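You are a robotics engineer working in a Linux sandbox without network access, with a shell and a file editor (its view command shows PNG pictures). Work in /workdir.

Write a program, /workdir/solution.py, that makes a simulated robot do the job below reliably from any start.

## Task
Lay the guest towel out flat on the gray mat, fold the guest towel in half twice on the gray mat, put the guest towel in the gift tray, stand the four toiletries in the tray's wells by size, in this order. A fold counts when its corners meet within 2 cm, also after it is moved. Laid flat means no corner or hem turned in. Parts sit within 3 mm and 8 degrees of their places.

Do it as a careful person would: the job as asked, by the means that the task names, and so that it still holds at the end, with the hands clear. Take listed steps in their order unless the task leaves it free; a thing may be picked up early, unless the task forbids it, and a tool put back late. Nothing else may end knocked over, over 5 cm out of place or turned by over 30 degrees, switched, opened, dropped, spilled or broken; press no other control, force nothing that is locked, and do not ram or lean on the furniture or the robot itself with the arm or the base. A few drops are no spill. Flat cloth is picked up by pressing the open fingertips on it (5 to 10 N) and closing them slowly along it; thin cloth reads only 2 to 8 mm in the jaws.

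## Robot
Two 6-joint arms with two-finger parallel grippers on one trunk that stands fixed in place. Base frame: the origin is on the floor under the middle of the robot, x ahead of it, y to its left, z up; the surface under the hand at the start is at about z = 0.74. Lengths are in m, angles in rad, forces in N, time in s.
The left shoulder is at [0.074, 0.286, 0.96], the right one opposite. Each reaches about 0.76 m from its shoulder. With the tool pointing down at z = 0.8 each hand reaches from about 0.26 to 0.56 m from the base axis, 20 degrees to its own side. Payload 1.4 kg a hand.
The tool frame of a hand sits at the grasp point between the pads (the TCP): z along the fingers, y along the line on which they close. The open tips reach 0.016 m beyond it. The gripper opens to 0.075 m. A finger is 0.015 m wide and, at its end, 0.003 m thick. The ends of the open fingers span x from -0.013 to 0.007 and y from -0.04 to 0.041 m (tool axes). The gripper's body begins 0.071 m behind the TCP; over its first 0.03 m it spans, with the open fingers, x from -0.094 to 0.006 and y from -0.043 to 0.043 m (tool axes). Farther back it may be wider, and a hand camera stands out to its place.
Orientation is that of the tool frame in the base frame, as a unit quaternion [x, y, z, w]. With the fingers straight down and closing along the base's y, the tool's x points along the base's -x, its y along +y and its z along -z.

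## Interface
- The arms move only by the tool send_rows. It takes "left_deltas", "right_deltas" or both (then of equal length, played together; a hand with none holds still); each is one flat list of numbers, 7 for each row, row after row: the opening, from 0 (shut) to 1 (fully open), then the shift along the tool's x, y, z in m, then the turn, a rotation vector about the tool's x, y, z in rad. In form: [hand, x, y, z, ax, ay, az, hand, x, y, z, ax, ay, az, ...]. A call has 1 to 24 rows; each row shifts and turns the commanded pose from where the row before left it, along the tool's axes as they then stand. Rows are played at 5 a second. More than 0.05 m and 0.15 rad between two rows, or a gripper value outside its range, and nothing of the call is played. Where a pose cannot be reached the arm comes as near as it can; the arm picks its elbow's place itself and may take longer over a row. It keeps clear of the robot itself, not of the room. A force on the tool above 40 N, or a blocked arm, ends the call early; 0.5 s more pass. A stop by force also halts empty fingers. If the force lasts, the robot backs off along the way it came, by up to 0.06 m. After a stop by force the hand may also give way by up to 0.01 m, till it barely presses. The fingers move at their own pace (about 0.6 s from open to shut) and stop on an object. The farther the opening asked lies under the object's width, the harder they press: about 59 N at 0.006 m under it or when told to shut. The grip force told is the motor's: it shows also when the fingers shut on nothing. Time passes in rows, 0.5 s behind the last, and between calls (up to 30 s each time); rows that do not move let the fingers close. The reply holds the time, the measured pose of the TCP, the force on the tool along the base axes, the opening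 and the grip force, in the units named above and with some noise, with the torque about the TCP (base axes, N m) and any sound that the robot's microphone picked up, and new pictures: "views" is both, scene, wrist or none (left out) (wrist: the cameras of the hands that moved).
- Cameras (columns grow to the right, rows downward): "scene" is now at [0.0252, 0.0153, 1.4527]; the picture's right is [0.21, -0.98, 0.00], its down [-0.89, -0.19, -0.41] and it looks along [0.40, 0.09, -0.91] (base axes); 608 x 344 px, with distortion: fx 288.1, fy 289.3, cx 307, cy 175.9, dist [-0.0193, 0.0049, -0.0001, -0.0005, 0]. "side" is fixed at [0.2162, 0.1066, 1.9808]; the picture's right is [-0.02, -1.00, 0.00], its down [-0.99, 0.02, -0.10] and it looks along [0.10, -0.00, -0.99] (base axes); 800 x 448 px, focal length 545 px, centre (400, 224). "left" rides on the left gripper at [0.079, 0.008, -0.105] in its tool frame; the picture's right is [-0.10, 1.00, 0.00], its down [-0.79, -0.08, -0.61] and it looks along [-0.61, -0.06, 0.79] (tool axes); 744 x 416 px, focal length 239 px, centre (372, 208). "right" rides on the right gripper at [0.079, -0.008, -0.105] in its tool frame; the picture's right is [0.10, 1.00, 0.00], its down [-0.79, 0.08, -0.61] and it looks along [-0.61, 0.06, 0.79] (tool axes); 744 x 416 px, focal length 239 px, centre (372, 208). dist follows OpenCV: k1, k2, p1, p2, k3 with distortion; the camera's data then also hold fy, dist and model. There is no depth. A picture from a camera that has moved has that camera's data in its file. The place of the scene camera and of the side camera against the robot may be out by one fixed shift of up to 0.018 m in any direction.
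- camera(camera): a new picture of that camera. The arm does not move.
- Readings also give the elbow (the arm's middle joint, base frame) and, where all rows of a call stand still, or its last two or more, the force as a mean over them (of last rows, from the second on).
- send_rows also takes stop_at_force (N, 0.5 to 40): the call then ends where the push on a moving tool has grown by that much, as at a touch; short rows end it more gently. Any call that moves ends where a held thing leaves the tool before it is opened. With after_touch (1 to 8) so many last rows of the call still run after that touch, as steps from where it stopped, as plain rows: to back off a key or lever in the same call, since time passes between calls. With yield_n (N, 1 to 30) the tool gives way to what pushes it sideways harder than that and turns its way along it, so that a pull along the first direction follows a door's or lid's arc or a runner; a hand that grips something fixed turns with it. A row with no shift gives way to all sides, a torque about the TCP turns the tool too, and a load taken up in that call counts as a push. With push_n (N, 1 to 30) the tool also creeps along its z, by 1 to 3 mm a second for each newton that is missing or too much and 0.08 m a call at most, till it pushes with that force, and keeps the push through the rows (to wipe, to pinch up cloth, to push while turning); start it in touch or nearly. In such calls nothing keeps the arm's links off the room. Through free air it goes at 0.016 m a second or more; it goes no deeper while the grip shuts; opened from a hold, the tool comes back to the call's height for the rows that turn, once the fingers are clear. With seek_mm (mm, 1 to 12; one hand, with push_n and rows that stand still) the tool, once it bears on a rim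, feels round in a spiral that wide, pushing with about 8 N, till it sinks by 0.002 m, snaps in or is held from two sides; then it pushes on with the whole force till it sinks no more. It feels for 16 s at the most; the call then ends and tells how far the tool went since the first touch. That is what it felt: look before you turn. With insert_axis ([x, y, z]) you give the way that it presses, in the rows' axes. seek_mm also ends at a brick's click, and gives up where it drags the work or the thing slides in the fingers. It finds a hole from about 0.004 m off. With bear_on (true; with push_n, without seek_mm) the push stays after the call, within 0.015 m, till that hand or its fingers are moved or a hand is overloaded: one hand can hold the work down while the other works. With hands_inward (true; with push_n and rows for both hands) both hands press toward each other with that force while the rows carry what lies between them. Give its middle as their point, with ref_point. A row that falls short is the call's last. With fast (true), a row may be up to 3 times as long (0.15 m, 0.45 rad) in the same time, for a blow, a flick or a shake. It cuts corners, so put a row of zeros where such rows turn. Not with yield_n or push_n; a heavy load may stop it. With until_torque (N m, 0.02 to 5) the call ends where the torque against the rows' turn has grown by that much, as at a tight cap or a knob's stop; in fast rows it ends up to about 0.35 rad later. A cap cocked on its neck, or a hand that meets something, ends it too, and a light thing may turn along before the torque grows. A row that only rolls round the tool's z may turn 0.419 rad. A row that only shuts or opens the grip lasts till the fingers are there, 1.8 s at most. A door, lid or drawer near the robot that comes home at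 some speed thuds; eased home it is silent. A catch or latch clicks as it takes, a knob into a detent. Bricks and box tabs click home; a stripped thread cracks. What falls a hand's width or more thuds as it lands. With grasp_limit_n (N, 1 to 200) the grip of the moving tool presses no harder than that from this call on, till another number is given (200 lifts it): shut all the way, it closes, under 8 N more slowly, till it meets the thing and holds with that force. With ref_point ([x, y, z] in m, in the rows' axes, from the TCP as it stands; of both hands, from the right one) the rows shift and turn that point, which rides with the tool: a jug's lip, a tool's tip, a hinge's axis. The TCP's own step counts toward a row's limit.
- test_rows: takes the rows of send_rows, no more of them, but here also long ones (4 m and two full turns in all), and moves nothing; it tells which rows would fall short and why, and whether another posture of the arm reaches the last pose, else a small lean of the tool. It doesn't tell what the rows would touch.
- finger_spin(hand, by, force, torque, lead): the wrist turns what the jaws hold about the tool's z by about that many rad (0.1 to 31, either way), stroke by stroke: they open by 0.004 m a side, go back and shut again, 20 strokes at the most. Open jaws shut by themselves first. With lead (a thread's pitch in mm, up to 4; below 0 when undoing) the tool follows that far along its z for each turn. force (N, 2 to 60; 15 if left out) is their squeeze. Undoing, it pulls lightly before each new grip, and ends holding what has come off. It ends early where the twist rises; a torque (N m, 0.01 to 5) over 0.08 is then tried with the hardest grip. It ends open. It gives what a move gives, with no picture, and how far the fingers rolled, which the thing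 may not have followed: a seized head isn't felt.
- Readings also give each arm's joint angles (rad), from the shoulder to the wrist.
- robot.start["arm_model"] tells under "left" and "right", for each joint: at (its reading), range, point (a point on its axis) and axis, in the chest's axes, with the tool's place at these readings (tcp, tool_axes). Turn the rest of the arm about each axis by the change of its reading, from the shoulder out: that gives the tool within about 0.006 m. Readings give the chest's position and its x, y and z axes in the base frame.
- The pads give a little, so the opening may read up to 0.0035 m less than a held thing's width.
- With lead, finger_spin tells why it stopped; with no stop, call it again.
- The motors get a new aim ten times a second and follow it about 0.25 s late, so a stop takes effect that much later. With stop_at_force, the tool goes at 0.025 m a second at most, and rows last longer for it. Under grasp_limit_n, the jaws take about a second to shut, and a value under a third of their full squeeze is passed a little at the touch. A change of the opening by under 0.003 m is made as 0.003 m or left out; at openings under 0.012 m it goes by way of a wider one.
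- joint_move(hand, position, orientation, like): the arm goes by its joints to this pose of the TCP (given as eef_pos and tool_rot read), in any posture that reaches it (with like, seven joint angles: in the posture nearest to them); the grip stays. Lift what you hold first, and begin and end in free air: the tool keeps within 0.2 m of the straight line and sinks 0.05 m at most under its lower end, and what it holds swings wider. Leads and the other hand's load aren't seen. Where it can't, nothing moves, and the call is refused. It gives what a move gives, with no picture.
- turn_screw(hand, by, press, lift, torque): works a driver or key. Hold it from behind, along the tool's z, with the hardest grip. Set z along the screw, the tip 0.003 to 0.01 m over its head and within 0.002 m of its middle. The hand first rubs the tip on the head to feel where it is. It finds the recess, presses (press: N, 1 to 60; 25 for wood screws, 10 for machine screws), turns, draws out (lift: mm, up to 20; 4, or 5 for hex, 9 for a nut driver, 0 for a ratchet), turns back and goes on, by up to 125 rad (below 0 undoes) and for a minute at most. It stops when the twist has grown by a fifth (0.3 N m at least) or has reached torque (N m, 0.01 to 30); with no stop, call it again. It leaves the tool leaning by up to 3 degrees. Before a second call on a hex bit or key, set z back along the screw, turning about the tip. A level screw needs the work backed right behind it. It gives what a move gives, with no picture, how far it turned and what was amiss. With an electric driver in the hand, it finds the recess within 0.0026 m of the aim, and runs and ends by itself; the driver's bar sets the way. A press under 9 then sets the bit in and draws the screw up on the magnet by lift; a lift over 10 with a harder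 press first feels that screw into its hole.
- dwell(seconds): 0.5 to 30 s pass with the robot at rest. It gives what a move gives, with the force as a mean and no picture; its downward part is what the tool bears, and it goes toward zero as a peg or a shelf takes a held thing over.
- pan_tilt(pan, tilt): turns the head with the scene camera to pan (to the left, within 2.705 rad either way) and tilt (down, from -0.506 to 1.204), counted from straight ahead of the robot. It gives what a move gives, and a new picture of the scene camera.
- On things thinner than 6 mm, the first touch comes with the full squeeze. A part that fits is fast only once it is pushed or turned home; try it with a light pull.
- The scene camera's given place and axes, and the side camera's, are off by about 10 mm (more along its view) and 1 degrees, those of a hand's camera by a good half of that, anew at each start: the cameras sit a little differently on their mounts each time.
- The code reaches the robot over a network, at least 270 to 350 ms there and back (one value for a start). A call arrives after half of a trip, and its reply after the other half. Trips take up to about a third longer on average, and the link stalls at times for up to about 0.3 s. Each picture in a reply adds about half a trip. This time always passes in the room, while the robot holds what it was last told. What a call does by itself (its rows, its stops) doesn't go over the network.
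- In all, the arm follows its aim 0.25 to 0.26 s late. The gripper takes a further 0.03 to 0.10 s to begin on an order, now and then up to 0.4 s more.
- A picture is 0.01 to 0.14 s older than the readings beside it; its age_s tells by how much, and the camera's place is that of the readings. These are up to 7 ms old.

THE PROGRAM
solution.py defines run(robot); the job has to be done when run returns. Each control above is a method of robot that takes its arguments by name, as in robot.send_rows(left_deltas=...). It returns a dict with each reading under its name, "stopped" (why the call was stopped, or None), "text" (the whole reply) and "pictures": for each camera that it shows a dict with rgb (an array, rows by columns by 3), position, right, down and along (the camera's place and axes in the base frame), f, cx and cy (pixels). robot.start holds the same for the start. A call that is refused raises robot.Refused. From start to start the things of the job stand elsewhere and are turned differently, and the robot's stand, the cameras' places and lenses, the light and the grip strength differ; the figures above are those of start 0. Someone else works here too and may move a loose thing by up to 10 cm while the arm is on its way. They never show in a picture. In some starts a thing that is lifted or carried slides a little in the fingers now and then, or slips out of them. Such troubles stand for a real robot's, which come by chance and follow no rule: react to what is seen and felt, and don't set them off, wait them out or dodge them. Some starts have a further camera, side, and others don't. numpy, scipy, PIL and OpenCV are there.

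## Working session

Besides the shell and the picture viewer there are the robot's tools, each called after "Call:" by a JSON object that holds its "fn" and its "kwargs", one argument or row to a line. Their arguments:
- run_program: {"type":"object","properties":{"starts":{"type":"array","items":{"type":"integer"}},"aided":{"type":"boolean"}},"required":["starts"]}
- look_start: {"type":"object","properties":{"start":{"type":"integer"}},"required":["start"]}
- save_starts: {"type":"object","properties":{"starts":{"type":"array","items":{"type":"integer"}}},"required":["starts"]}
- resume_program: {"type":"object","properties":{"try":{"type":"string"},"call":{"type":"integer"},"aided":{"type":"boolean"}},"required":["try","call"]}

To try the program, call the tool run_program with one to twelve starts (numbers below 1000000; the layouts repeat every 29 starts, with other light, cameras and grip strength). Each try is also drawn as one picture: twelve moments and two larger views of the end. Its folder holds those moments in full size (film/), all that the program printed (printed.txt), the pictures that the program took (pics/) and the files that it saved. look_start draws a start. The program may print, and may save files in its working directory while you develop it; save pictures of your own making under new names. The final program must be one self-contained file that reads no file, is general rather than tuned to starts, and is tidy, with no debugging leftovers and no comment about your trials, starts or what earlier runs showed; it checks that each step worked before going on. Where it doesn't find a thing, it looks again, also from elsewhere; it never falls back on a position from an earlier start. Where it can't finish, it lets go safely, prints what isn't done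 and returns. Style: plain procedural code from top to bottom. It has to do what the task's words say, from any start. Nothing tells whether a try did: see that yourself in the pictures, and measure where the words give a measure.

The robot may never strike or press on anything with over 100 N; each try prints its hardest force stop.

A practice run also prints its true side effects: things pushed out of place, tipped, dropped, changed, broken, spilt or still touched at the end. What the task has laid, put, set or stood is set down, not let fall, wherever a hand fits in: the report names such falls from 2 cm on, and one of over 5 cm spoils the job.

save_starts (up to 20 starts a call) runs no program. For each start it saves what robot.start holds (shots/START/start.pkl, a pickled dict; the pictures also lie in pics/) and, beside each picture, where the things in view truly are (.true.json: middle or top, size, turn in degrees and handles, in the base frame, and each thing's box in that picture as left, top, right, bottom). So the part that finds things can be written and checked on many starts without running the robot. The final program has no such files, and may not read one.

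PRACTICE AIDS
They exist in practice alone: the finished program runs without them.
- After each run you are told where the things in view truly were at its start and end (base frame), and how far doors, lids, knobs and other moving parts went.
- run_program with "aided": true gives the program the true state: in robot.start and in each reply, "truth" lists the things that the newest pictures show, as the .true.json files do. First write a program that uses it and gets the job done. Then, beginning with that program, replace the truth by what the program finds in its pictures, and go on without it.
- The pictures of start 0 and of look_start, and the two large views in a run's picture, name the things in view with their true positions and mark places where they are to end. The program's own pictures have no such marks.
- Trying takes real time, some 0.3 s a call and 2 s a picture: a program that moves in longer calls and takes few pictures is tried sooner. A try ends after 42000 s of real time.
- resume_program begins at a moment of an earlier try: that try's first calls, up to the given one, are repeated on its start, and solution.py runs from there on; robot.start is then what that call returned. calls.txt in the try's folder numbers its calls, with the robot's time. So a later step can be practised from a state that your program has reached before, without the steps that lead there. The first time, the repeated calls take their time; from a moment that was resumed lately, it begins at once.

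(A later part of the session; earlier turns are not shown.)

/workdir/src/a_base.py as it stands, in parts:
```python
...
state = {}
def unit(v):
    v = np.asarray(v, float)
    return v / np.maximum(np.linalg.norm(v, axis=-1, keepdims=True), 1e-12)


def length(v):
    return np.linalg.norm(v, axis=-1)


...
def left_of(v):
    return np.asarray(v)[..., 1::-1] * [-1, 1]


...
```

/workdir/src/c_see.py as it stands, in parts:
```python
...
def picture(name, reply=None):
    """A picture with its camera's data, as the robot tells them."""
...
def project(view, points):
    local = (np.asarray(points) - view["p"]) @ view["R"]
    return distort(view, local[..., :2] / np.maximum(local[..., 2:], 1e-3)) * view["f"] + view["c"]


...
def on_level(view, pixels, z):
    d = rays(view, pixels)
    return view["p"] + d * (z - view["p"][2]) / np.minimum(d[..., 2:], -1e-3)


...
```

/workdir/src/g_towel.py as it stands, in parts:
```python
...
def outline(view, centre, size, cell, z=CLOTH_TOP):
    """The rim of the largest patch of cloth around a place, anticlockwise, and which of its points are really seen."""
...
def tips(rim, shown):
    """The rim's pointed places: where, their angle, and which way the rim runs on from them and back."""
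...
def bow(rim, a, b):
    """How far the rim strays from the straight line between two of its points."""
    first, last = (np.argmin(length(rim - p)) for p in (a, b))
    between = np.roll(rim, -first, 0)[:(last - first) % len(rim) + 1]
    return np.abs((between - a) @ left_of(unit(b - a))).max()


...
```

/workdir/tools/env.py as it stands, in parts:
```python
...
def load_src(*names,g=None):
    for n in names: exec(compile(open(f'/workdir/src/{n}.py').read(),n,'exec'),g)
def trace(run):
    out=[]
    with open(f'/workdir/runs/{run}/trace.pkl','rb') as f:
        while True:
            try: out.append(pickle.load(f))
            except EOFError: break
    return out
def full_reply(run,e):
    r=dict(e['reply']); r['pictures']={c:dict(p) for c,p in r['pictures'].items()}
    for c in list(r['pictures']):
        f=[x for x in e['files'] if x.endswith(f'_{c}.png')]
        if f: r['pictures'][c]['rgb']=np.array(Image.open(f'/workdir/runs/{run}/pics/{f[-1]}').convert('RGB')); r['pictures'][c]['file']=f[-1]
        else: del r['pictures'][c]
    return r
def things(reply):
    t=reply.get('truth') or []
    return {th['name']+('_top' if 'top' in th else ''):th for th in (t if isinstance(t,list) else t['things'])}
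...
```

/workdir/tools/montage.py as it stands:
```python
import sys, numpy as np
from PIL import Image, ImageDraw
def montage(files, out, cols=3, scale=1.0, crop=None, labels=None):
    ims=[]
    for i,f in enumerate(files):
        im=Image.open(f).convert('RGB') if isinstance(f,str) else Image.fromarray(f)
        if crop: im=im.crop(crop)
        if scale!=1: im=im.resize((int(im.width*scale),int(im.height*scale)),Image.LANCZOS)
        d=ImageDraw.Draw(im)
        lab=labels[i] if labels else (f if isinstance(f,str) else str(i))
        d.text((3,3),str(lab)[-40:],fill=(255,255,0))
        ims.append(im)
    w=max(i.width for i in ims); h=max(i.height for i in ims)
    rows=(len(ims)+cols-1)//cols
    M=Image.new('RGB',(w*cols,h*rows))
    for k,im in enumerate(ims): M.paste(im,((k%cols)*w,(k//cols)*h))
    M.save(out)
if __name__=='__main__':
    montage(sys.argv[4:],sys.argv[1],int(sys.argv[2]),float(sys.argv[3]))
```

```bash
cd /workdir; cat src/a_base.py src/b_move.py; grep -n "def trail" -A32 src/old/h_cloth_015.py
```

```text
import re

import numpy as np
import cv2
from scipy import ndimage
from scipy.spatial import cKDTree
from scipy.spatial.transform import Rotation

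HANDS = ("left", "right")
SIDE = {"left": 1.0, "right": -1.0}
UP = np.array([0.0, 0.0, 1.0])
JAW = 0.075
TIP = 0.016
TABLE = 0.74

state = {}


def unit(v):
    v = np.asarray(v, float)
    return v / np.maximum(np.linalg.norm(v, axis=-1, keepdims=True), 1e-12)


def length(v):
    return np.linalg.norm(v, axis=-1)


def turn(vector):
    return cv2.Rodrigues(np.asarray(vector, float))[0]


def turn_vector(matrix):
    return Rotation.from_matrix(matrix).as_rotvec()


def wrap(angle, period=2 * np.pi):
    return (angle + period / 2) % period - period / 2


def heading(v):
    return float(np.arctan2(v[1], v[0]))


def ray(angle):
    return np.stack([np.cos(angle), np.sin(angle)], -1)


def left_of(v):
    return np.asarray(v)[..., 1::-1] * [-1, 1]


def at(xy, z):
    xy = np.asarray(xy, float)[..., :2]
    return np.concatenate([xy, np.zeros_like(xy[..., :1]) + np.asarray(z)[..., None]], -1)


# ---------------------------------------------------------------- the arms

LOW = np.array([-2.58, -1.535, 0.035, -1.535, 0.035, -2.059])
HIGH = np.array([3.02, 2.059, 3.054, 1.535, 3.106, 2.059])
UPPER_ARM, FOREARM, CROOK = 0.264, np.hypot(0.245, 0.06), np.arctan2(0.06, 0.245)
WRIST = np.array([-0.044, 0.0, -0.1664])


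def arm_base(hand):
    return np.array([0.06, 0.3 * SIDE[hand]])


def bearing(hand, p):
    return heading(np.asarray(p)[:2] - arm_base(hand))


def tool_axes(yaw, tilt=0.0, toward=0.0):
    """Fingers down, turned by yaw, then leaned so that they point toward a heading."""
    lean = turn(np.array([np.sin(toward), -np.cos(toward), 0.0]) * tilt)
    return lean @ turn(UP * yaw) @ np.diag([-1.0, 1.0, -1.0])


def joint_angles(hand, p, R):
    """Joint angles for tool poses (any leading shape), and the arm's spare length."""
    wrist = p + R @ WRIST
    d = wrist[..., :2] - arm_base(hand)
    azimuth = np.arctan2(d[..., 1], d[..., 0])
    out = at(ray(azimuth), 0.0)
    across = at(left_of(out), 0.0)
    z = R[..., 2]
    pitch = np.arctan2((z * out).sum(-1), z[..., 2]) % (2 * np.pi)
    hinge = out * np.cos(pitch)[..., None] - UP * np.sin(pitch)[..., None]
    swing = np.arcsin(np.clip((z * across).sum(-1), -1, 1))
    roll = np.arctan2(-(hinge * R[..., 1]).sum(-1), (hinge * R[..., 0]).sum(-1))
    r = length(d) - 0.02 - 0.074 * np.sin(pitch)
    h = wrist[..., 2] - 0.96 - 0.074 * np.cos(pitch)
    span = np.hypot(r, h)
    bend = np.arccos(np.clip((span ** 2 - UPPER_ARM ** 2 - FOREARM ** 2) / (2 * UPPER_ARM * FOREARM), -1, 1))
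    shoulder = np.arctan2(r, h) - np.arctan2(FOREARM * np.sin(bend), UPPER_ARM + FOREARM * np.cos(bend))
    elbow = bend + CROOK
    s = SIDE[hand]
    q = np.stack([-s * azimuth, shoulder, elbow, pitch - shoulder - elbow, np.pi / 2 + s * swing, -s * roll], -1)
    return q, UPPER_ARM + FOREARM - span


def reach_margin(hand, p, R):
    """How far inside its limits the arm is at these poses, in rad; below zero is out of reach."""
    q, spare = joint_angles(hand, p, R)
    return np.minimum(np.minimum(q - LOW, HIGH - q).min(-1), spare * 10)


def joint_lines(hand, p, R):
    """Each joint's axis, a point on it, and the lever at which the hand's weight bends it."""
    q = joint_angles(hand, p, R)[0]
    out = at(ray(-SIDE[hand] * q[0]), 0.0)
    across = at(left_of(out), 0.0)
    pitches = np.array([np.pi / 2, q[1], q[1] + q[2] - CROOK, q[1:4].sum(), q[1:4].sum() + np.pi / 2])
    links = np.outer(np.sin(pitches), out) + np.outer(np.cos(pitches), UP)
    points = at(arm_base(hand), 0.96) + np.cumsum(links * [[0.02], [UPPER_ARM], [FOREARM], [0.074], [0]], 0)
    points = np.vstack([at(arm_base(hand), 0.96), points])
    levers = (points[5] + 0.05 * R[:, 2] - points) @ out * [0, 1, 1, 1, 0, 0]
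    return [UP, across, across, across, links[4], R[:, 2]], points, levers


def true_pose(hand, p, R, error=None, lines=None):
    """Where the tool really is at a reading; error holds six joint offsets, a sag and a shift."""
    error = state["error"][hand] if error is None else error
    axes, points, levers = lines or joint_lines(hand, p, R)
    for k in range(5, -1, -1):
        bent = turn(axes[k] * (error[k] + error[6] * levers[k]))
        p, R = points[k] + bent @ (p - points[k]), bent @ R
    return p + error[7:10], R


def reading_for(hand, p, R):
    """The reading at which the tool really is at this pose."""
    read_p, read_R = p, R
    for _ in range(4):
        got_p, got_R = true_pose(hand, read_p, read_R)
        read_p, read_R = read_p + p - got_p, turn(turn_vector(R @ got_R.T)) @ read_R
    return read_p, read_R


# ---------------------------------------------------------------- moving

def reading(hand, reply=None):
    reply = reply or state["reply"]
    return np.array(reply[hand + "_eef_pos"]), Rotation.from_quat(reply[hand + "_tool_rot"]).as_matrix()


def measured(hand):
    return true_pose(hand, *reading(hand))


def fingertip(hand):
    p, R = measured(hand)
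    return p + R[:, 2] * TIP


def grip_width(hand):
    return state["reply"][hand + "_grip_width"]


def begin(robot):
    state.clear()
    state.update(robot=robot, reply=robot.start, head=np.zeros(6), cast={}, solids={})
    state["error"] = {h: np.zeros(13) for h in HANDS}
    state["mount"] = {h: np.zeros(3) for h in HANDS}
    state["sent"] = {h: reading(h) for h in HANDS}
    state["aim"] = {h: reading(h) for h in HANDS}
    state["jaw"] = {h: min(grip_width(h), JAW) for h in HANDS}


def step(p=None, R=None, jaw=None, rows=1):
    """One leg of a path; what is left out stays as it was."""
    return p, R, jaw, rows


def move(paths, speed=0.045, views=None, **options):
    """Play paths of equally many legs, one for each hand that moves; speed is in m a row.

    Returns whether they were played to their end."""
    fast = speed > 0.045
    spin = 0.33 if fast else 0.125
    poses = {h: [(*state["aim"][h], state["jaw"][h])] for h in paths}
    for legs in zip(*paths.values()):
        ends, count = {}, 1
        for hand, (p, R, jaw, rows) in zip(paths, legs):
            p0, R0, jaw0 = poses[hand][-1]
            shift = np.zeros(3) if p is None else np.asarray(p, float) - p0
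            twist = np.zeros(3) if R is None else turn_vector(R0.T @ R)
            ends[hand] = shift, twist, 0.0 if jaw is None else jaw - jaw0
            count = max(count, rows, int(np.ceil(max(length(shift) / speed, length(twist) / spin) - 1e-6)))
        for hand, (shift, twist, widen) in ends.items():
            p0, R0, jaw0 = poses[hand][-1]
            poses[hand] += [(p0 + shift * t, R0 @ turn(twist * t), jaw0 + widen * t)
                            for t in np.arange(1, count + 1) / count]
    total, first, misses = len(next(iter(poses.values()))) - 1, 0, 0
    while first < total:
        last = min(first + 24, total)
        call, sent = dict(options), {}
        for hand, track in poses.items():
            rows, sent[hand] = [], [state["sent"][hand]]
            for before, (p, R, jaw) in zip(track[first:last], track[first + 1:last + 1]):
                p0, R0 = sent[hand][-1]
                still = length(p - before[0]) < 1e-9 and np.abs(R - before[1]).max() < 1e-9
                p1, R1 = (p0, R0) if still else reading_for(hand, p, R)
                shift, twist = R0.T @ (p1 - p0), turn_vector(R0.T @ R1) * (not still)
                scale = 1 / max(1, length(shift) / (0.149 if fast else 0.0495), length(twist) / (0.44 if fast else 0.148))
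                rows += [np.clip(jaw / JAW, 0, 1), *shift * scale, *twist * scale]
                sent[hand].append((p0 + R0 @ shift * scale, R0 @ turn(twist * scale)))
            call[hand + "_deltas"] = [float(v) for v in rows]
        if fast:
            call["fast"] = True
        if views and last == total:
            call["views"] = views
        reply = state["reply"] = state["robot"].send_rows(**call)
        short = {h: int(row) for h, row in re.findall(r"(left|right) hand out of reach.*?row (\d+)", reply["text"])}
        played = min(short.values(), default=last - first)
        for hand, track in poses.items():
            state["sent"][hand] = sent[hand][played]
            state["aim"][hand], state["jaw"][hand] = track[first + played][:2], track[first + played][2]
            p, R = reading(hand)
            astray = length(p - sent[hand][played][0]) > (0.05 if state["jaw"][hand] == 0 else 0.03)
            if reply["stopped"] or hand in short or "push_n" in options or astray:
                row = np.argmin([length(q - p) + 0.1 * length(turn_vector(R.T @ Q)) - 1e-6 * k
                                 for k, (q, Q) in enumerate(sent[hand])])
                state["sent"][hand] = p, R if hand in short or reply["stopped"] else sent[hand][row][1]
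                state["aim"][hand] = true_pose(hand, *state["sent"][hand])
                if reply["stopped"]:
                    state["jaw"][hand] = track[first + max(row, 1)][2]
        first, misses = first + max(played, 1), misses + bool(short)
        if reply["stopped"] or misses > 8:
            return False
    return all(length(state["aim"][h][0] - track[-1][0]) < 0.015 for h, track in poses.items()) or not short


def settle(goals, within=0.0015, tries=3, views=None):
    """Lead the soft arms onto their goals (position and axes) by aiming past them."""
    for attempt in range(tries):
        paths = {}
        for hand, (p, R) in goals.items():
            now_p, now_R = measured(hand)
            twist = turn_vector(R @ now_R.T)
            if length(p - now_p) > within or length(twist) > 0.02:
                aim_p, aim_R = state["aim"][hand]
                shift = (p - now_p) * min(1.0, 0.02 / max(length(p - now_p), 1e-9))
                twist *= min(0.7, 0.06 / max(length(twist), 1e-9))
                paths[hand] = [step(aim_p + shift, turn(twist) @ aim_R)]
        if not paths:
            break
        move(paths)
    if views:
        move({hand: [step()] for hand in goals}, views=views)

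166:def trail(rim, shown):
167-    """Hang the towel from a corner and trail it out along the near side of the work place; the left hand keeps hold."""
168-    place, job = state["place"], corner_job(rim, shown)
169-    if job is None or not pinch("left", job, rim):
170-        return None
171-    first = aimed_angles("left")[0]
172-    last = place[2] + (V["yaw"] if job["side"] >= 0 else np.pi / 2)
173-    top, end = from_frame([0.09, 0.085 - LONG / 2], place), from_frame([0.03, LONG / 2 + 0.02], place)
174-    middle, H = rim.mean(0), V["H"]
175-    track = [(at(aimed_tip("left"), 0.79), (first, 0, job["turn"][1])), (at(middle, CLOTH_TOP + 0.2), (first, 0, 0))]
176-    track += [(at(middle + (top - middle) * run, CLOTH_TOP + z * H), (first + (last - first) * run, 0, 0))
177-              for run, z in ((0.0, 0.8), (0.3, 1), (0.65, 1), (1, 1))]
178-    if not carry({"left": track}, 0.045, DEV_SCENE):
179-        return None
180-    tw("hung")
181-    track = [(at(top + (end - top) * run, CLOTH_TOP + z), (last, 0, 0))
182-             for run, z in ((0, min(H, V["down"])), (0.2, 0.27), (0.5, 0.16), (0.8, 0.065), (1, 0.025))]
183-    return job if carry({"left": track}, 0.04) else None
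184-
185-
186-def second_corner(rim, shown):
187-    """A grip for the right hand on the corner that lies a long hem away from the left hand."""
188-    held, options = fingertip("left")[:2], []
189-    for tip in tips(rim, shown):
190-        toward = held - tip["at"]
191-        onward = tip["on"] @ toward > tip["back"] @ toward
192-        straight = unit(toward) @ (tip["on"] if onward else tip["back"])
193-        miss = abs(length(toward) - LONG + INSET + 0.005) / 0.03 + (1 - straight) / 0.2 + abs(tip["angle"] - 1.5) / 0.8
194-        job = hem_clamp(tip, onward, 1 if onward else -1)
195-        log("second", tip["at"], round(tip["angle"], 2), round(length(toward), 3), onward, round(straight, 2), round(miss, 2))
196-        if miss < 2.5:
197-            options.append((miss + 0.5 * onward + 0.5 * pinch_turn("right", job)[1], job))
198-    cost, job = min(options, key=lambda option: option[0], default=(np.inf, None))
```

```bash
cd /workdir; cat > tmp/rims.py <<'E'
import sys; sys.path.insert(0,'/workdir/tools')
from env import *
load_src('a_base','b_move','c_see','d_survey','g_towel',g=globals())
out=pickle.load(open('tmp/rims.pkl','rb')) if os.path.exists('tmp/rims.pkl') else []
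have={o['run'] for o in out}
for pre in sys.argv[1:]:
  for d in sorted(glob.glob(f'runs/{pre}_start*')):
    run=os.path.basename(d)
    if run in have: continue
    tr=trace(run); last=None
    state.update({k:v for k,v in tr[-1]['st'].items()})
    if state.get('mat') is None: continue
    for e in tr:
        if e['call']!='camera' or e['n']<8 or not any('scene' in f for f in e['files']): continue
        r=full_reply(run,e); T=things(r).get('guest towel')
        if not T or 'scene' not in r['pictures']: continue
        c=np.array(T['own_corners'])
        if c[:,2].max()>0.81 or (last is not None and np.abs(c-last).max()<0.01): continue
        last=c
        try:
            v=picture('scene',r); rim,shown=outline(v,state['mat'][:2],0.6,0.002)
        except Exception as ex: print(run,e['n'],ex); continue
        if rim is None: continue
        proj=np.array([on_level(v,project(v,p),0.745)[:2] for p in c])
        out.append(dict(run=run,n=e['n'],rim=rim,shown=shown,T=c,proj=proj,open=T['lies_open'],mat=state['mat']))
pickle.dump(out,open('tmp/rims.pkl','wb')); print(len(out))
E
python3 tmp/rims.py 006 008 015 016 017; cat > tmp/pairs.py <<'E'
import sys; sys.path.insert(0,'/workdir/tools')
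from env import *
load_src('a_base','b_move','c_see','d_survey','g_towel',g=globals())
D=pickle.load(open('tmp/rims.pkl','rb'))
import collections
ang=collections.defaultdict(list)
for o in D:
    if o['n']==8: continue
    for t in tips(o['rim'],o['shown']):
        d=length(o['proj']-t['at']); ang[d.min()<0.016].append(t['angle'])
for k,v in ang.items(): print(k,len(v),np.histogram(v,[0,1.2,1.4,1.6,1.7,1.8,1.9,2.0,2.1,2.3])[0])
E
python3 tmp/pairs.py
```

```text
Traceback (most recent call last):
  File "/workdir/tmp/rims.py", line 5, in <module>
    have={o['run'] for o in out}
          ~^^^^^^^
TypeError: tuple indices must be integers or slices, not str
Traceback (most recent call last):
  File "/workdir/tmp/pairs.py", line 8, in <module>
    if o['n']==8: continue
       ~^^^^^
TypeError: tuple indices must be integers or slices, not str
```

```bash
cd /workdir; sed -i 's#tmp/rims.pkl#tmp/rims2.pkl#g' tmp/rims.py tmp/pairs.py; python3 tmp/rims.py 006 008 015 016 017 2>&1 | tail -5; python3 tmp/pairs.py
```

```text
017_start75 25 'yellow'
017_start75 43 'yellow'
017_start75 62 'yellow'
017_start75 78 'yellow'
0
```

```bash
cd /workdir; cat src/c_see.py src/d_survey.py src/e_tray.py
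```

```text
# ---------------------------------------------------------------- cameras

LIGHT, WARM, TRAY = range(3)
FINGER = np.array([[0.007, 0, 0.016], [-0.007, 0, 0.016], [0.007, 0.003, 0.016], [-0.007, 0.003, 0.016],
                   [0.003, 0.009, -0.007], [0.014, 0, -0.066], [0.01, 0.024, -0.066],
                   [-0.06, 0, -0.058], [-0.05, 0.024, -0.066]])
NEAR_TIP = np.array([0.007, 0.0, 0.015])


def picture(name, reply=None):
    """A picture with its camera's data, as the robot tells them."""
    reply = reply or state["reply"]
    shown = reply["pictures"][name]
    view = dict(name=name, rgb=shown["rgb"], dist=shown.get("dist"),
                f=np.array([shown["f"], shown.get("fy", shown["f"])]), c=np.array([shown["cx"], shown["cy"]]) - 0.5)
    p, R = np.array(shown["position"], float), np.column_stack([shown["right"], shown["down"], shown["along"]])
    if name in HANDS:
        tool_p, tool_R = view["reading"] = reading(name, reply)
        view.update(lines=joint_lines(name, tool_p, tool_R), jaw=reply[name + "_grip_width"])
        p, R = tool_R.T @ (p - tool_p), tool_R.T @ R
    view["told"] = p, R
    return placed(view)


def placed(view, error=None):
    """The picture with its camera put where it really is."""
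    name, (p, R) = view["name"], view["told"]
    if name not in HANDS:
        error = state["head"] if error is None else error
        return {**view, "p": p + error[3:], "R": turn(error[:3]) @ R}
    error = state["error"][name] if error is None else error
    tool_p, tool_R = true_pose(name, *view["reading"], error, view["lines"])
    askew = turn(error[10:])
    p = NEAR_TIP + askew @ (p + state["mount"][name] - NEAR_TIP)
    return {**view, "p": tool_p + tool_R @ p, "R": tool_R @ askew @ R, "tool": (tool_p, tool_R)}


def nudged(view, change):
    """The picture with its camera, and its hand, turned about the camera and shifted."""
    askew = turn(change[:3])
    moved = {**view, "p": view["p"] + change[3:], "R": askew @ view["R"]}
    if "tool" in view:
        moved["tool"] = moved["p"] + askew @ (view["tool"][0] - view["p"]), askew @ view["tool"][1]
    return moved


def look(name):
    """A new picture, with its colours worked out."""
    state["reply"] = {**state["reply"], **state["robot"].camera(camera=name)}
    return seen(name)


def seen(name, reply=None):
    return with_colours(picture(name, reply))


def distort(view, xy):
    if view["dist"] is None:
        return xy
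    k1, k2, p1, p2, k3 = view["dist"]
    x, y = xy[..., 0], xy[..., 1]
    r = np.minimum(x * x + y * y, 4.0)
    gain = 1 + r * (k1 + r * (k2 + r * k3))
    return np.stack([x * gain + 2 * p1 * x * y + p2 * (r + 2 * x * x),
                     y * gain + 2 * p2 * x * y + p1 * (r + 2 * y * y)], -1)


def project(view, points):
    local = (np.asarray(points) - view["p"]) @ view["R"]
    return distort(view, local[..., :2] / np.maximum(local[..., 2:], 1e-3)) * view["f"] + view["c"]


def rays(view, pixels):
    shown = (np.asarray(pixels, float) - view["c"]) / view["f"]
    xy = shown
    for _ in range(4):
        xy = xy + shown - distort(view, xy)
    return np.concatenate([xy, np.ones_like(xy[..., :1])], -1) @ view["R"].T


def on_level(view, pixels, z):
    d = rays(view, pixels)
    return view["p"] + d * (z - view["p"][2]) / np.minimum(d[..., 2:], -1e-3)


def sample(image, pixels, outside=0.0):
    """The image's values at these pixels (any leading shape)."""
    return ndimage.map_coordinates(image, [pixels[..., 1], pixels[..., 0]], output=np.float32, order=1, cval=outside)


def covered(view, points):
    """The pixels that the hull of these points covers."""
    mask = np.zeros(view["rgb"].shape[:2], np.uint8)
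    pixels = np.round(np.clip(project(view, points), -5000, 5000)).astype(np.int32)
    cv2.fillConvexPoly(mask, cv2.convexHull(pixels.reshape(-1, 2)), 1)
    return mask > 0


def grown(mask, pixels):
    disc = cv2.getStructuringElement(cv2.MORPH_ELLIPSE, (2 * abs(pixels) + 1,) * 2)
    return (cv2.dilate if pixels > 0 else cv2.erode)(mask.astype(np.uint8), disc) > 0


def finger_points(jaw, side):
    return (FINGER + [0, jaw / 2, 0]) * [1, side, 1]


def ramp(value, low, high):
    return np.clip((value - low) / (high - low), 0, 1)


def with_colours(view):
    """Add lightness, red and yellow tint (zero on the mat), and what the camera's own hand hides."""
    level = np.log(cv2.GaussianBlur(view["rgb"].astype(np.float32), (0, 0), 0.7) + 6)
    light, red, yellow = level.mean(2), level[..., 0] - level[..., 1], level[..., 1] - level[..., 2]
    gray = (np.hypot(red, yellow) < 0.17) & (light >= np.median(light))
    guess = (np.median(red[gray]), np.median(yellow[gray])) if gray.any() else (0.0, 0.0)
    cast = state["cast"].get(view["name"], guess)
    red, yellow = red - cast[0], yellow - cast[1]
    hidden = np.zeros(light.shape, bool)
    if view["name"] in HANDS:
        p, R = view["tool"]
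        body = np.array([[0.006, y, z] for y in (-0.05, 0.05) for z in (-0.058, -0.11)])
        for part in (finger_points(view["jaw"], 1), finger_points(view["jaw"], -1), body):
            hidden |= covered(view, p + part @ R.T)
        hidden = grown(hidden, 4)
    brown = ramp(red, 0.06, 0.16) * ramp(1.1 * red - yellow, -0.02, 0.06) * ramp(yellow, -0.02, 0.04)
    maps = [light, 1.5 * np.clip(yellow, 0, 0.6), cv2.GaussianBlur(brown, (0, 0), 0.7)]
    return {**view, "light": light, "red": red, "yellow": yellow, "cast": cast, "hidden": hidden, "maps": maps}


def fingertip_pixels(rgb):
    value = cv2.GaussianBlur(rgb.astype(np.float32), (0, 0), 0.7).max(2)
    tips = []
    for x0, x1 in ((255, 365), (380, 490)):
        part = value[130:260, x0:x1]
        dark, light = np.percentile(part, [8, 80])
        labels, _ = ndimage.label(part < dark + min(0.45 * (light - dark), 35))
        foot = labels[-1][labels[-1] > 0]
        if not len(foot):
            return None
        ys, xs = np.nonzero(labels == np.bincount(foot).argmax())
        if ys.min() < 4:
            return None
        x = xs[ys <= ys.min() + 2].mean()
        line = ys.min() + np.linspace(-4, 4, 81)
        column = ndimage.map_coordinates(part, [line, np.full(81, x)], order=1)
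        tips.append((x + x0, line[np.argmax(column < (column[0] + column[-1]) / 2)] + 130))
    return np.array(tips)


def mount_error(view):
    """How far a hand camera sits off its told place, as the open fingertips show it, or None."""
    pixels = fingertip_pixels(view["rgb"])
    if pixels is None:
        return None
    p, R = view["told"]
    d = rays({**view, "R": R}, pixels)
    span = np.array([0.0, view["jaw"] + 0.0032, 0.0])
    depth = np.linalg.lstsq(np.column_stack([-d[0], d[1]]), span, rcond=None)[0]
    error = NEAR_TIP - p - depth @ d / 2
    return error if length(depth[1] * d[1] - depth[0] * d[0] - span) < 0.002 and length(error) < 0.035 else None


# ---------------------------------------------------------------- fitting outlines

def edge(points, tangents, falling, channel, shown=True):
    """Points of an outline; the picture's channel falls across it toward `falling`."""
    rows = np.zeros((len(points), 11))
    rows[:, :3], rows[:, 3:6], rows[:, 6:9], rows[:, 9], rows[:, 10] = points, tangents, falling, channel, shown
    return rows


def straight_edge(a, b, falling, channel, shown=True, count=24):
    return edge(a + np.outer(np.linspace(0.03, 0.97, count), b - a), unit(b - a), falling, channel, shown)


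def find_edges(view, rows, window):
    """Look across an outline for the picture's edges: pixels, normals, offsets, trust and whether in view."""
    pixels = project(view, rows[:, :3])
    normals = unit(left_of(project(view, rows[:, :3] + 1e-3 * rows[:, 3:6]) - pixels))
    normals *= np.sign(((project(view, rows[:, :3] + 1e-3 * rows[:, 6:9]) - pixels) * normals).sum(1))[:, None]
    along = np.arange(-window - 3, window + 3.1, 0.5)
    track = pixels[:, None] + normals[:, None] * along[:, None]
    blocked = sample(view["hidden"], track, 1.0) > 0
    profile = np.zeros(blocked.shape, np.float32)
    for channel in np.unique(rows[:, 9]).astype(int):
        profile[rows[:, 9] == channel] = sample(view["maps"][channel], track[rows[:, 9] == channel])
    blur = 1.5 + window / 8
    fall = -2.5 * blur * ndimage.gaussian_filter1d(profile, blur, axis=1, order=1)
    fall[ndimage.maximum_filter1d(blocked, int(5 * blur), axis=1)] = 0
    score = np.minimum(fall, 0.5 + 0.1 * fall) * np.exp(-0.7 * (along / window) ** 2)
    score[(fall < np.roll(fall, 1, 1)) | (fall < np.roll(fall, -1, 1))] = -1
    best = np.argmax(score[:, 4:-4], 1) + 4
    before, peak, after = (fall[np.arange(len(rows)), best + k] for k in (-1, 0, 1))
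    offsets = along[best] + np.clip(0.25 * (before - after) / np.minimum(before - 2 * peak + after, -1e-6), -1, 1)
    in_view = rows[:, 10] * ~blocked[:, len(along) // 2] * ((rows[:, :3] - view["p"]) @ view["R"][:, 2] > 0.03)
    return pixels, normals, offsets, ramp(peak, 0.08, 0.3) * in_view, in_view


def fit_outlines(sights, x, spread, windows, centre=None):
    """Fit parameters to pictures. A sight is (outline, indices it depends on); outline(x) gives (view, edge rows).

    Returns the parameters, and for each sight how many points are in view and how many lie on an edge."""
    x = np.array(x, float)
    centre = x.copy() if centre is None else centre
    for window in windows:
        slopes, offsets, trust, counts = [], [], [], []
        for outline, used in sights:
            view, rows = outline(x)
            pixels, normals, offset, weight, in_view = find_edges(view, rows, window)
            slope = np.zeros((len(rows), len(x)))
            for k in used:
                near_view, near_rows = outline(x + 1e-5 * (np.arange(len(x)) == k))
                slope[:, k] = ((project(near_view, near_rows[:, :3]) - pixels) * normals).sum(1) / 1e-5
            slopes.append(slope * (weight > 0)[:, None])
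            offsets.append(offset)
            trust.append(weight)
            counts.append((in_view.sum(), (weight * (np.abs(offset) < 1.5)).sum()))
        J, offset, weight = np.vstack(slopes), np.concatenate(offsets), np.concatenate(trust)
        prior = np.diag((max(window / 2, 1.5) / np.asarray(spread)) ** 2)
        change = np.zeros(len(x))
        for scale in (1.0, 0.6, 0.4, 0.3):
            w = weight / (1 + ((offset - J @ change) / (scale * window)) ** 2) ** 2
            change = np.linalg.solve(J.T @ (J * w[:, None]) + prior, J.T @ (w * offset) - prior @ (x - centre))
        x += change
    return x, np.array(counts)


# ---------------------------------------------------------------- the table

MAT, MAT_TOP = np.array([0.2, 0.45]), 0.7413
PARK = {"left": (np.array([0.09, 0.55, 0.98]), tool_axes(1.4)), "right": (np.array([0.26, -0.48, 0.98]), tool_axes(-0.4))}
TOUR = {"left": [(0.40, 0.30, 0.98, 0.0, 0.45), (0.33, 0.10, 0.94, -1.6, 0.0), (0.25, 0.50, 0.92, -0.6, 0.0),
                 (0.38, 0.46, 0.94, 1.8, 0.25)],
        "right": [(0.36, -0.33, 0.98, 0.0, 0.45), (0.33, -0.28, 0.94, 1.4, 0.0), (0.26, 0.04, 0.93, 0.2, 0.2),
                  (0.38, 0.10, 0.94, 2.2, 0.55)]}
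ARM_SPREAD = np.array([0.012, 0.012, 0.012, 0.06, 0.05, 0.06, 0.03, 0.004, 0.007, 0.005, 0.01, 0.01, 0.01])
PLAY = np.array([0.005] * 3 + [0.001] * 3)
HEAD_SPREAD = np.array([0.015] * 3 + [0.015] * 3)


def plan_grid(cell, low=(0.0, -0.6), high=(0.9, 1.0)):
    return np.stack(np.meshgrid(np.arange(low[0], high[0], cell), np.arange(low[1], high[1], cell), indexing="ij"), -1)


def in_frame(points, pose):
    """Points in the frame of something that lies at pose (x, y, heading)."""
    d = np.asarray(points)[..., :2] - pose[:2]
    return np.stack([d @ ray(pose[2]), d @ left_of(ray(pose[2]))], -1)


def from_frame(points, pose):
    points = np.asarray(points, float)
    return pose[:2] + points[..., :1] * ray(pose[2]) + points[..., 1:2] * left_of(ray(pose[2]))


def box_distance(local, half):
    d = np.abs(local) - half
    return length(np.maximum(d, 0)) + np.minimum(d.max(-1), 0)


def best_match(layers, grid, pattern, size, angles):
    """The pose at which a pattern (weights for each layer, by place in its own frame) fits best, and its score."""
    cell = grid[1, 0, 0] - grid[0, 0, 0]
    span = np.arange(-int(size / cell), int(size / cell) + 1) * cell
    local = np.stack(np.meshgrid(span, span, indexing="ij"), -1)
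    best = -np.inf, None
    for angle in angles:
        weights = pattern(in_frame(local, np.array([0.0, 0.0, angle])))
        score = sum(cv2.filter2D(layer, -1, w.astype(np.float32), borderType=cv2.BORDER_CONSTANT)
                    for layer, w in zip(layers, weights))
        if score.max() > best[0]:
            best = score.max(), np.append(grid[np.unravel_index(score.argmax(), score.shape)], angle)
    return best[1], best[0]


def share(mask):
    return mask / max(mask.sum(), 1)


def find_mat(view):
    grid = plan_grid(0.008)
    wood = sample(ramp(view["yellow"], 0.15, 0.3), project(view, at(grid, TABLE)))

    def pattern(local):
        d = box_distance(local, MAT)
        return [share((d > 0) & (d < 0.024)) - 0.5 * share((d < 0) & (d > -0.024)) - 2 * share(d < 0)]
    pose, score = best_match([wood], grid, pattern, 0.55, np.radians(np.arange(-20, 21, 2)))
    return pose if score > 0.25 else None


def rectangle_edges(pose, half, z, channel, inward, count=24):
    corners = at(from_frame(half * np.array([[1, 1], [-1, 1], [-1, -1], [1, -1]]), pose), z)
    return np.vstack([straight_edge(a, b, at(left_of(unit(b - a)), 0.0) * inward, channel, count=count)
                      for a, b in zip(corners, np.roll(corners, -1, 0))])


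def calibrate(views, mat):
    """Fit the mat's place and the errors of both arms and of all cameras to the mat's edges."""
    slots = {"scene": np.arange(3, 9), "left": np.arange(9, 22), "right": np.arange(22, 35)}
    home = {h: reading(h, state["robot"].start) for h in HANDS}
    home_lines = {h: joint_lines(h, *home[h]) for h in HANDS}

    def error_of(name, x):
        error = x[slots[name]]
        if name in HANDS:
            error[7:10] += home[name][0] + error[7:10] - true_pose(name, *home[name], error, home_lines[name])[0]
        return error

    def sights(with_tray):
        found = []
        for k, view in enumerate(views):
            own = 38 + 6 * k + np.arange(6)
            used = np.concatenate([np.arange(3), slots[view["name"]], own, [35, 36, 37]])
            bright = np.percentile(view["light"][view["yellow"] >= np.percentile(view["yellow"], 85)], 75)
            shaded = view["hidden"] | (view["light"] < bright - 0.6) | (view["maps"][TRAY] > 0.7)

            def posed(x, view=view, own=own):
                return nudged(placed(view, error_of(view["name"], x)), x[own] * (view["name"] in HANDS))
            found.append((lambda x, posed=posed, shaded=shaded: (
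                {**posed(x), "hidden": shaded}, rectangle_edges(x[:3], MAT, MAT_TOP, WARM, 1, 50)), used))
            if with_tray:
                found.append((lambda x, posed=posed, eye=posed(x)["p"]: (posed(x), tray_edges(x[35:38], eye)[::2]), used))
        return found
    spread = np.concatenate([[0.03] * 3, HEAD_SPREAD, ARM_SPREAD, ARM_SPREAD, [0.03] * 3, *[PLAY] * len(views)])
    x = np.append(mat, np.zeros(len(spread) - 3))
    centre = x.copy()
    x, counts = fit_outlines(sights(False), x, spread, (40, 28, 18, 11, 7, 4))
    state["mat"] = x[:3]
    tray = find_tray(placed(views[0], error_of("scene", x)))
    if tray is not None:
        x[35:38] = centre[35:38] = tray
        x = fit_outlines(sights(True), x, spread, (5, 4, 3), centre)[0]
    state['slack']=x[38:].reshape(-1,6); state['caltray']=x[35:38]
    names = np.array([view["name"] for view in views])
    if any(counts[names == name, 1].sum() < 0.3 * counts[names == name, 0].sum() for name in slots):
        return False
    state.update(mat=x[:3], head=error_of("scene", x), error={h: error_of(h, x) for h in HANDS})
    state["aim"] = {h: true_pose(h, *state["sent"][h]) for h in HANDS}
    state["counts"] = counts
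    for name in slots:
        tints = []
        for view in (placed(view) for view in views if view["name"] == name):
            pixels = project(view, at(from_frame(plan_grid(0.02, -MAT + 0.03, MAT - 0.03), x[:3]), TABLE))
            free = (sample(view["hidden"], pixels, 1.0) == 0) & (sample(view["light"], pixels) > 4.3)
            tint = np.column_stack([sample(view["red"], pixels[free]), sample(view["yellow"], pixels[free])])
            tints.append(tint[length(tint) < 0.15] + view["cast"])
        if len(np.vstack(tints)) > 20:
            state["cast"][name] = tuple(np.median(np.vstack(tints), 0))
    return True


def survey():
    """Show the mat to all cameras, and learn from its edges how arms and cameras really stand."""
    state["robot"].pan_tilt(pan=0.3, tilt=1.1)
    replies = []
    for stops in zip(*TOUR.values()):
        paths = {h: [step(stop[:3], tool_axes(stop[3], stop[4], bearing(h, stop)), JAW), step()]
                 for h, stop in zip(TOUR, stops)}
        if not move(paths, speed=0.1, views="wrist"):
            return False
        replies.append(state["reply"])
    move({h: [step(*PARK[h])] for h in HANDS}, speed=0.1)
    scene = look("scene")
    views = [scene]
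    for hand in HANDS:
        lightest = np.max([reply["pictures"][hand]["rgb"] for reply in replies], 0)
        error = mount_error({**picture(hand, replies[0]), "rgb": lightest})
        if error is None:
            return False
        state["mount"][hand] = error
        views += [seen(hand, reply) for reply in replies]
    mat = find_mat(scene)
    return mat is not None and calibrate(views, mat)


# ---------------------------------------------------------------- the tray

TRAY_HALF = np.array([0.127, 0.12])
BOARD_HALF = np.array([0.165, 0.135])
WALL, BOARD_TOP, FLOOR, STRIP_TOP, RIM = 0.005, 0.75, 0.7565, 0.769, 0.774
STRIP, WELL_LINE = 0.0507, 0.0862
WELLS = {"pot": (0.0818, 0.026), "vial": (0.0199, 0.0153), "tube": (-0.0381, 0.0193), "balm": (-0.092, 0.0113)}


def tray_edges(pose, seen_from, rough=False):
    """The tray's outline; its frame's x runs from the towel's compartment to the wells."""
    local = in_frame(seen_from, pose)
    rows = []
    for n in np.array([[1.0, 0, 0], [-1, 0, 0], [0, 1, 0], [0, -1, 0]]):
        t = at(left_of(n), 0.0)
        out, half = np.abs(n[:2]) @ TRAY_HALF, np.abs(t[:2]) @ TRAY_HALF
        beyond = local @ n[:2] - out
        a, b = n * out - t * half, n * out + t * half
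        if rough:
            z = BOARD_TOP if beyond > 0 else RIM
            rows.append(straight_edge(a + UP * z, b + UP * z, n, TRAY))
            continue
        rows.append(straight_edge(a + UP * RIM, b + UP * RIM, n, LIGHT if beyond > 0 else TRAY, not 0 < beyond < 0.03))
        a, b = n * (out - WALL) - t * (half - WALL), n * (out - WALL) + t * (half - WALL)
        a[0], b[0] = min(a[0], STRIP), min(b[0], STRIP)
        shown = local @ n[:2] < a @ n - 0.03
        rows.append(straight_edge(at(a, STRIP_TOP if n[0] > 0 else RIM), at(b, STRIP_TOP if n[0] > 0 else RIM), -n, LIGHT, shown))
        rows.append(straight_edge(at(a, FLOOR), at(b, FLOOR), n, LIGHT, shown))
    for along, radius in () if rough else WELLS.values():
        centre = np.array([WELL_LINE, along])
        n = at(ray(heading(centre - local) + np.linspace(-1.1, 1.1, 14)), 0.0)
        slant = length(centre - local) / (seen_from[2] - RIM)
        rows.append(edge(at(centre, STRIP_TOP) + n * radius, at(left_of(n), 0.0), -n, LIGHT, slant > 0.2))
        rows.append(edge(at(centre, FLOOR) + n * radius, at(left_of(n), 0.0), n, LIGHT, 0.2 < slant < 80 * radius)[3:-3])
    rows = np.vstack(rows)
    rows[:, :9] = (rows[:, :9].reshape(-1, 3) @ turn(UP * pose[2]).T).reshape(-1, 9)
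    rows[:, :2] += pose[:2]
    return rows


def tray_solids(pose):
    """The tray as boxes that the hands keep clear of."""
    (u, v), wall = TRAY_HALF, WALL / 2
    boxes = [((0, 0), (u, v), FLOOR), (((u + STRIP) / 2, 0), ((u - STRIP) / 2, v), STRIP_TOP)]
    for sign in (1, -1):
        boxes += [((sign * (u - wall), 0), (wall, v), RIM), ((0, sign * (v - wall)), (u, wall), RIM)]
    return {f"tray {k}": (np.append(from_frame(middle, pose), pose[2]), np.array(half), 0.0, top)
            for k, (middle, half, top) in enumerate(boxes)}


def fit_tray(view, pose, windows=(4, 3, 2), spread=(0.02, 0.02, 0.1)):
    pose, counts = fit_outlines([(lambda x: (view, tray_edges(x, view["p"])), range(3))], pose, spread, windows)
    return pose, counts[0]


def find_tray(view):
    grid = plan_grid(0.006, (0.1, -0.5), (0.85, 0.8))
    brown = sample(view["maps"][TRAY], project(view, at(grid, RIM - 0.005)))
    brown *= box_distance(in_frame(grid, state["mat"]), MAT) < 0.12

    def pattern(local):
        d = box_distance(local, TRAY_HALF)
        return [0.5 * share(d < 0) + 0.5 * share((d < 0) & (d > -0.02)) - share((d > 0) & (d < 0.02))]
    rough, score = best_match([brown], grid, pattern, 0.2, np.radians(np.arange(0, 90, 3)))
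    if score < 0.4:
        return None
    fits = [fit_tray(view, rough + [0, 0, k * np.pi / 2], (6, 4, 3, 2)) for k in range(4)]
    pose, counts = max(fits, key=lambda fit: fit[1][1] / max(fit[1][0], 1))
    state['tray_scores']=[round(f[1][1]/f[1][0],2) for f in fits]
    return pose if counts[1] > 0.3 * counts[0] else None


def find_board(view, tray):
    grid = plan_grid(0.005, (0.05, -0.5), (0.85, 0.8))
    pixels = project(view, at(grid, BOARD_TOP))
    light = sample(view["light"], pixels)
    on_mat = box_distance(in_frame(grid, state["mat"]), MAT) < 0
    bright = np.percentile(light[on_mat], 75)
    dark = ramp(bright - light, 0.3, 0.55) - 0.5
    dark *= (box_distance(in_frame(grid, tray), TRAY_HALF) > 0.01) & (box_distance(in_frame(grid, state["mat"]), MAT) < 0.02)

    def pattern(local):
        d = box_distance(local, BOARD_HALF)
        return [share((d < 0) & (d > -0.03)) + share(d < 0) - share((d > 0) & (d < 0.015))]
    pose, score = best_match([dark.astype(np.float32)], grid, pattern, 0.24, state["mat"][2] + np.radians(np.arange(-15, 16, 3)))
    return pose if score > 0.15 else None
```

```bash
cd /workdir; sed -i "s/v=picture('scene',r)/v=seen('scene',r)/" tmp/rims.py; rm tmp/rims2.pkl; python3 tmp/rims.py 006 008 015 016 017 2>&1 | tail -5; python3 tmp/pairs.py
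```

```text
309
True 551 [ 73  26  39  58 155  92  34  29  45]
False 527 [ 34  19  32  29  60  43  70  60 180]
```

```bash
cd /workdir; cat > tmp/pairs.py <<'E'
import sys; sys.path.insert(0,'/workdir/tools')
from env import *
load_src('a_base','b_move','c_see','d_survey','g_towel',g=globals())
D=pickle.load(open('tmp/rims2.pkl','rb'))
def leg(rim,k,s):
    r=np.roll(rim,-k,0); r=r if s>0 else np.roll(r[::-1],1,0)
    for m in range(12,min(len(r)//2,220),4):
        seg=r[3:m]; d=np.abs((seg-seg[0])@left_of(unit(seg[-1]-seg[0])))
        if d.max()>0.007: break
    return length(r[m-4]-r[0])
rows=[];tr=[]
for oi,o in enumerate(D):
    if o['n']==8 or o['open']>0.93: continue
    rim=o['rim']; F=tips(rim,o['shown'])
    for t in F:
        d=length(o['proj']-t['at']); t['name']='ABCD'[d.argmin()] if d.min()<0.018 else '-'
        t['legs']=leg(rim,t['index'],1),leg(rim,t['index'],-1); t['out']=length(t['at']-rim.mean(0))
        tr.append((t['name']!='-',t['angle'],min(t['legs']),max(t['legs']),t['out']))
    for a in F:
        for b in F:
            chord=b['at']-a['at']; run=(b['index']-a['index'])%len(rim)*0.002
            if a is b or run>len(rim)*0.001+0.02 or length(chord)<0.14: continue
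            nm=''.join(sorted(a['name']+b['name']))
            kind={'BC':'L','AD':'L','AB':'S','CD':'S','AC':'D','BD':'D'}.get(nm,'-')
            between=[t['angle'] for t in F if 0<(t['index']-a['index'])%len(rim)*0.002<run]
            rows.append(dict(o=oi,kind=kind,chord=length(chord),run=run,bow=bow(rim,a['at'],b['at']),aa=a['angle'],ab=b['angle'],ala=a['on']@unit(chord),alb=-b['back']@unit(chord),
                 la=a['legs'],lb=b['legs'],btw=min(between+[2.4]),oa=a['out'],ob=b['out']))
pickle.dump((rows,tr),open('tmp/pairrows.pkl','wb'))
import collections
print(collections.Counter(r['kind'] for r in rows), len({r['o'] for r in rows}), len({r['o'] for r in rows if r['kind']=='L'}), len({r['o'] for r in rows if r['kind'] in 'LD'}))
def fit(X,y,l=0.3):
    X=np.column_stack([np.ones(len(X)),X]); w=np.zeros(X.shape[1]); s=np.append(1,X[:,1:].std(0))
    for _ in range(50):
        p=1/(1+np.exp(-X@w)); w+=np.linalg.solve(X.T@(X*(p*(1-p))[:,None])+l*np.diag(s**2),X.T@(y-p)-l*s**2*w)
    return w,X@w
tr=np.array(tr,float)
X=np.column_stack([np.maximum(tr[:,1]-1.8,0),np.maximum(1.6-tr[:,1],0),np.minimum(tr[:,2],0.1),np.minimum(tr[:,3],0.2),tr[:,4]])
w,s=fit(X,tr[:,0]); print('tip',w,((s>0)==tr[:,0]).mean())
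def ts(a,l,o): return w@[1,max(a-1.8,0),max(1.6-a,0),min(min(l),0.1),min(max(l),0.2),o]
for r in rows: r['ta'],r['tb']=ts(r['aa'],r['la'],r['oa']),ts(r['ab'],r['lb'],r['ob'])
for k in 'LSD-':
    R=[r for r in rows if r['kind']==k]
    for f in ('chord','run','bow','btw'): print(k,f,np.percentile([r[f] for r in R],[5,25,50,75,95]))
    print(k,'al',np.percentile([min(r['ala'],r['alb']) for r in R],[5,25,50,75,95]),np.percentile([max(r['ala'],r['alb']) for r in R],[5,25,50,75,95]))
    print(k,'tip',np.percentile([min(r['ta'],r['tb']) for r in R],[5,25,50,75,95]))
E
python3 tmp/pairs.py
```

```text
Counter({'-': 1047, 'D': 165, 'L': 115, 'S': 103}) 252 93 144
tip [ 0.0811 -4.8681  0.0704 -4.9604  1.9434  3.8247] 0.6887608069164265
L chord [0.1721 0.2482 0.2992 0.3561 0.3723]
L run [0.2068 0.311  0.36   0.396  0.4264]
L bow [0.007  0.0204 0.0356 0.0606 0.0947]
L btw [1.6748 2.0556 2.4    2.4    2.4   ]
L al [0.4463 0.7215 0.8679 0.9753 0.9975] [0.7898 0.9601 0.9907 0.9984 0.9999]
L tip [-1.7305 -0.4551  0.2144  0.5252  0.7363]
S chord [0.1534 0.1924 0.2269 0.2443 0.2536]
S run [0.1864 0.234  0.26   0.268  0.3508]
S bow [0.0039 0.008  0.0158 0.0439 0.0852]
S btw [1.4731 2.1456 2.4    2.4    2.4   ]
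S al [0.6188 0.8516 0.9779 0.9965 0.9993] [0.8353 0.9828 0.9974 0.9996 1.    ]
S tip [-1.6781 -0.4778  0.3352  0.539   0.7407]
D chord [0.1792 0.2953 0.3793 0.421  0.4518]
D run [0.2628 0.394  0.464  0.518  0.572 ]
D bow [0.015  0.048  0.0701 0.0986 0.1592]
D btw [1.5042 1.8442 2.136  2.4    2.4   ]
D al [0.2786 0.5776 0.7628 0.8818 0.9775] [0.7753 0.9048 0.9736 0.994  0.9998]
D tip [-1.6746  0.2134  0.5024  0.6997  0.8302]
- chord [0.1531 0.1967 0.2621 0.3457 0.3998]
- run [0.18  0.254 0.336 0.43  0.522]
- bow [0.0087 0.0246 0.0492 0.081  0.1284]
- btw [1.5708 1.8058 2.1776 2.4    2.4   ]
- al [0.1101 0.5462 0.8029 0.9414 0.9954] [0.7176 0.9059 0.9757 0.9954 0.9998]
- tip [-1.8671 -1.4764 -0.7984  0.2071  0.6796]
```

```bash
cd /workdir; cat >> tmp/pairs.py <<'E'
print('----')
def feats(r):
    short=lambda l: abs(l-0.245)<0.025
    return [max(r['aa']-1.85,0)+max(r['ab']-1.85,0), max(0.31-r['run'],0), max(r['run']-0.40,0), max(r['chord']-0.375,0), 2-r['ala']-r['alb'], 1-max(r['ala'],r['alb']), max(2.0-r['btw'],0),
            float(short(r['la'][1]) or short(r['lb'][0])), r['bow']]
X=np.array([feats(r) for r in rows]); y=np.array([r['kind']=='L' for r in rows],float)
w2,s=fit(X,y); print(np.round(w2,2))
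top={}
for r,v in zip(rows,s):
    if v>top.get(r['o'],(-99,))[0]: top[r['o']]=(v,r['kind'])
for th in (-2.5,-2,-1.5,-1,-0.5,0,0.5):
    print(th,collections.Counter(k for v,k in top.values() if v>th))
for oi,o in enumerate(D):
    if o['run'].startswith('017') and o['n']<30 and oi in top: print(o['run'],o['n'],top[oi],[(r['kind'],round(v,1),round(r['run'],2),round(r['chord'],2)) for r,v in zip(rows,s) if r['o']==oi and v>-3])
E
python3 tmp/pairs.py | sed -n '/----/,$p' | sed 's/np.float64//g'
```

```text
----
[  -0.98   -3.61  -19.14  -24.1  -107.09    0.52   -4.11   -1.9     0.71    0.61]
-2.5 Counter({'-': 127, 'L': 57, 'D': 25, 'S': 5})
-2 Counter({'-': 93, 'L': 55, 'D': 24, 'S': 5})
-1.5 Counter({'-': 63, 'L': 48, 'D': 20, 'S': 1})
-1 Counter({'-': 34, 'L': 33, 'D': 11, 'S': 1})
-0.5 Counter({'L': 17, '-': 3})
0 Counter()
0.5 Counter()
017_start106 27 ((-1.1065869023317023), 'L') [('-', (-1.3), (0.29), (0.27)), ('-', (-2.8), (0.25), (0.24)), ('S', (-1.8), (0.27), (0.25)), ('L', (-1.1), (0.28), (0.21))]
017_start11 26 ((-0.9109838855632436), 'L') [('-', (-1.6), (0.3), (0.28)), ('S', (-1.8), (0.23), (0.21)), ('L', (-0.9), (0.34), (0.28))]
017_start138 26 ((-1.4293248199986133), 'D') [('-', (-2.6), (0.41), (0.23)), ('S', (-1.9), (0.27), (0.23)), ('D', (-1.4), (0.41), (0.28))]
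017_start171 25 ((-1.823370205206389), 'S') [('-', (-3.0), (0.34), (0.28)), ('D', (-2.5), (0.45), (0.33)), ('S', (-1.8), (0.27), (0.25)), ('L', (-2.4), (0.19), (0.15))]
017_start198 27 ((-0.8851815418065232), 'S') [('-', (-2.3), (0.32), (0.25)), ('-', (-2.5), (0.25), (0.23)), ('S', (-0.9), (0.28), (0.26)), ('L', (-3.0), (0.2), (0.17))]
017_start213 27 ((-1.0281735011005617), 'D') [('-', (-1.8), (0.33), (0.25)), ('D', (-1.0), (0.41), (0.31)), ('S', (-2.4), (0.2), (0.19)), ('L', (-2.9), (0.2), (0.17))]
017_start253 26 ((-1.6748091864575851), 'S') [('S', (-1.7), (0.27), (0.25)), ('-', (-2.7), (0.23), (0.21))]
017_start284 27 ((-1.8632931993164579), 'S') [('-', (-2.6), (0.26), (0.24)), ('S', (-1.9), (0.26), (0.25))]
017_start318 27 ((-1.6955224449963198), '-') [('-', (-2.9), (0.21), (0.18)), ('S', (-2.1), (0.26), (0.24)), ('-', (-1.7), (0.28), (0.25))]
017_start345 26 ((-1.2237092190296992), '-') [('-', (-1.2), (0.3), (0.27)), ('-', (-2.2), (0.25), (0.23)), ('D', (-1.3), (0.35), (0.28)), ('S', (-1.8), (0.27), (0.25)), ('-', (-2.4), (0.39), (0.29))]
017_start43 27 ((-0.1865051667630273), 'L') [('-', (-2.4), (0.3), (0.28)), ('S', (-1.8), (0.27), (0.25)), ('L', (-0.2), (0.33), (0.28))]
017_start75 25 ((-1.492212811812353), 'L') [('-', (-2.7), (0.3), (0.27)), ('S', (-1.7), (0.27), (0.25)), ('L', (-1.5), (0.28), (0.22))]
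```

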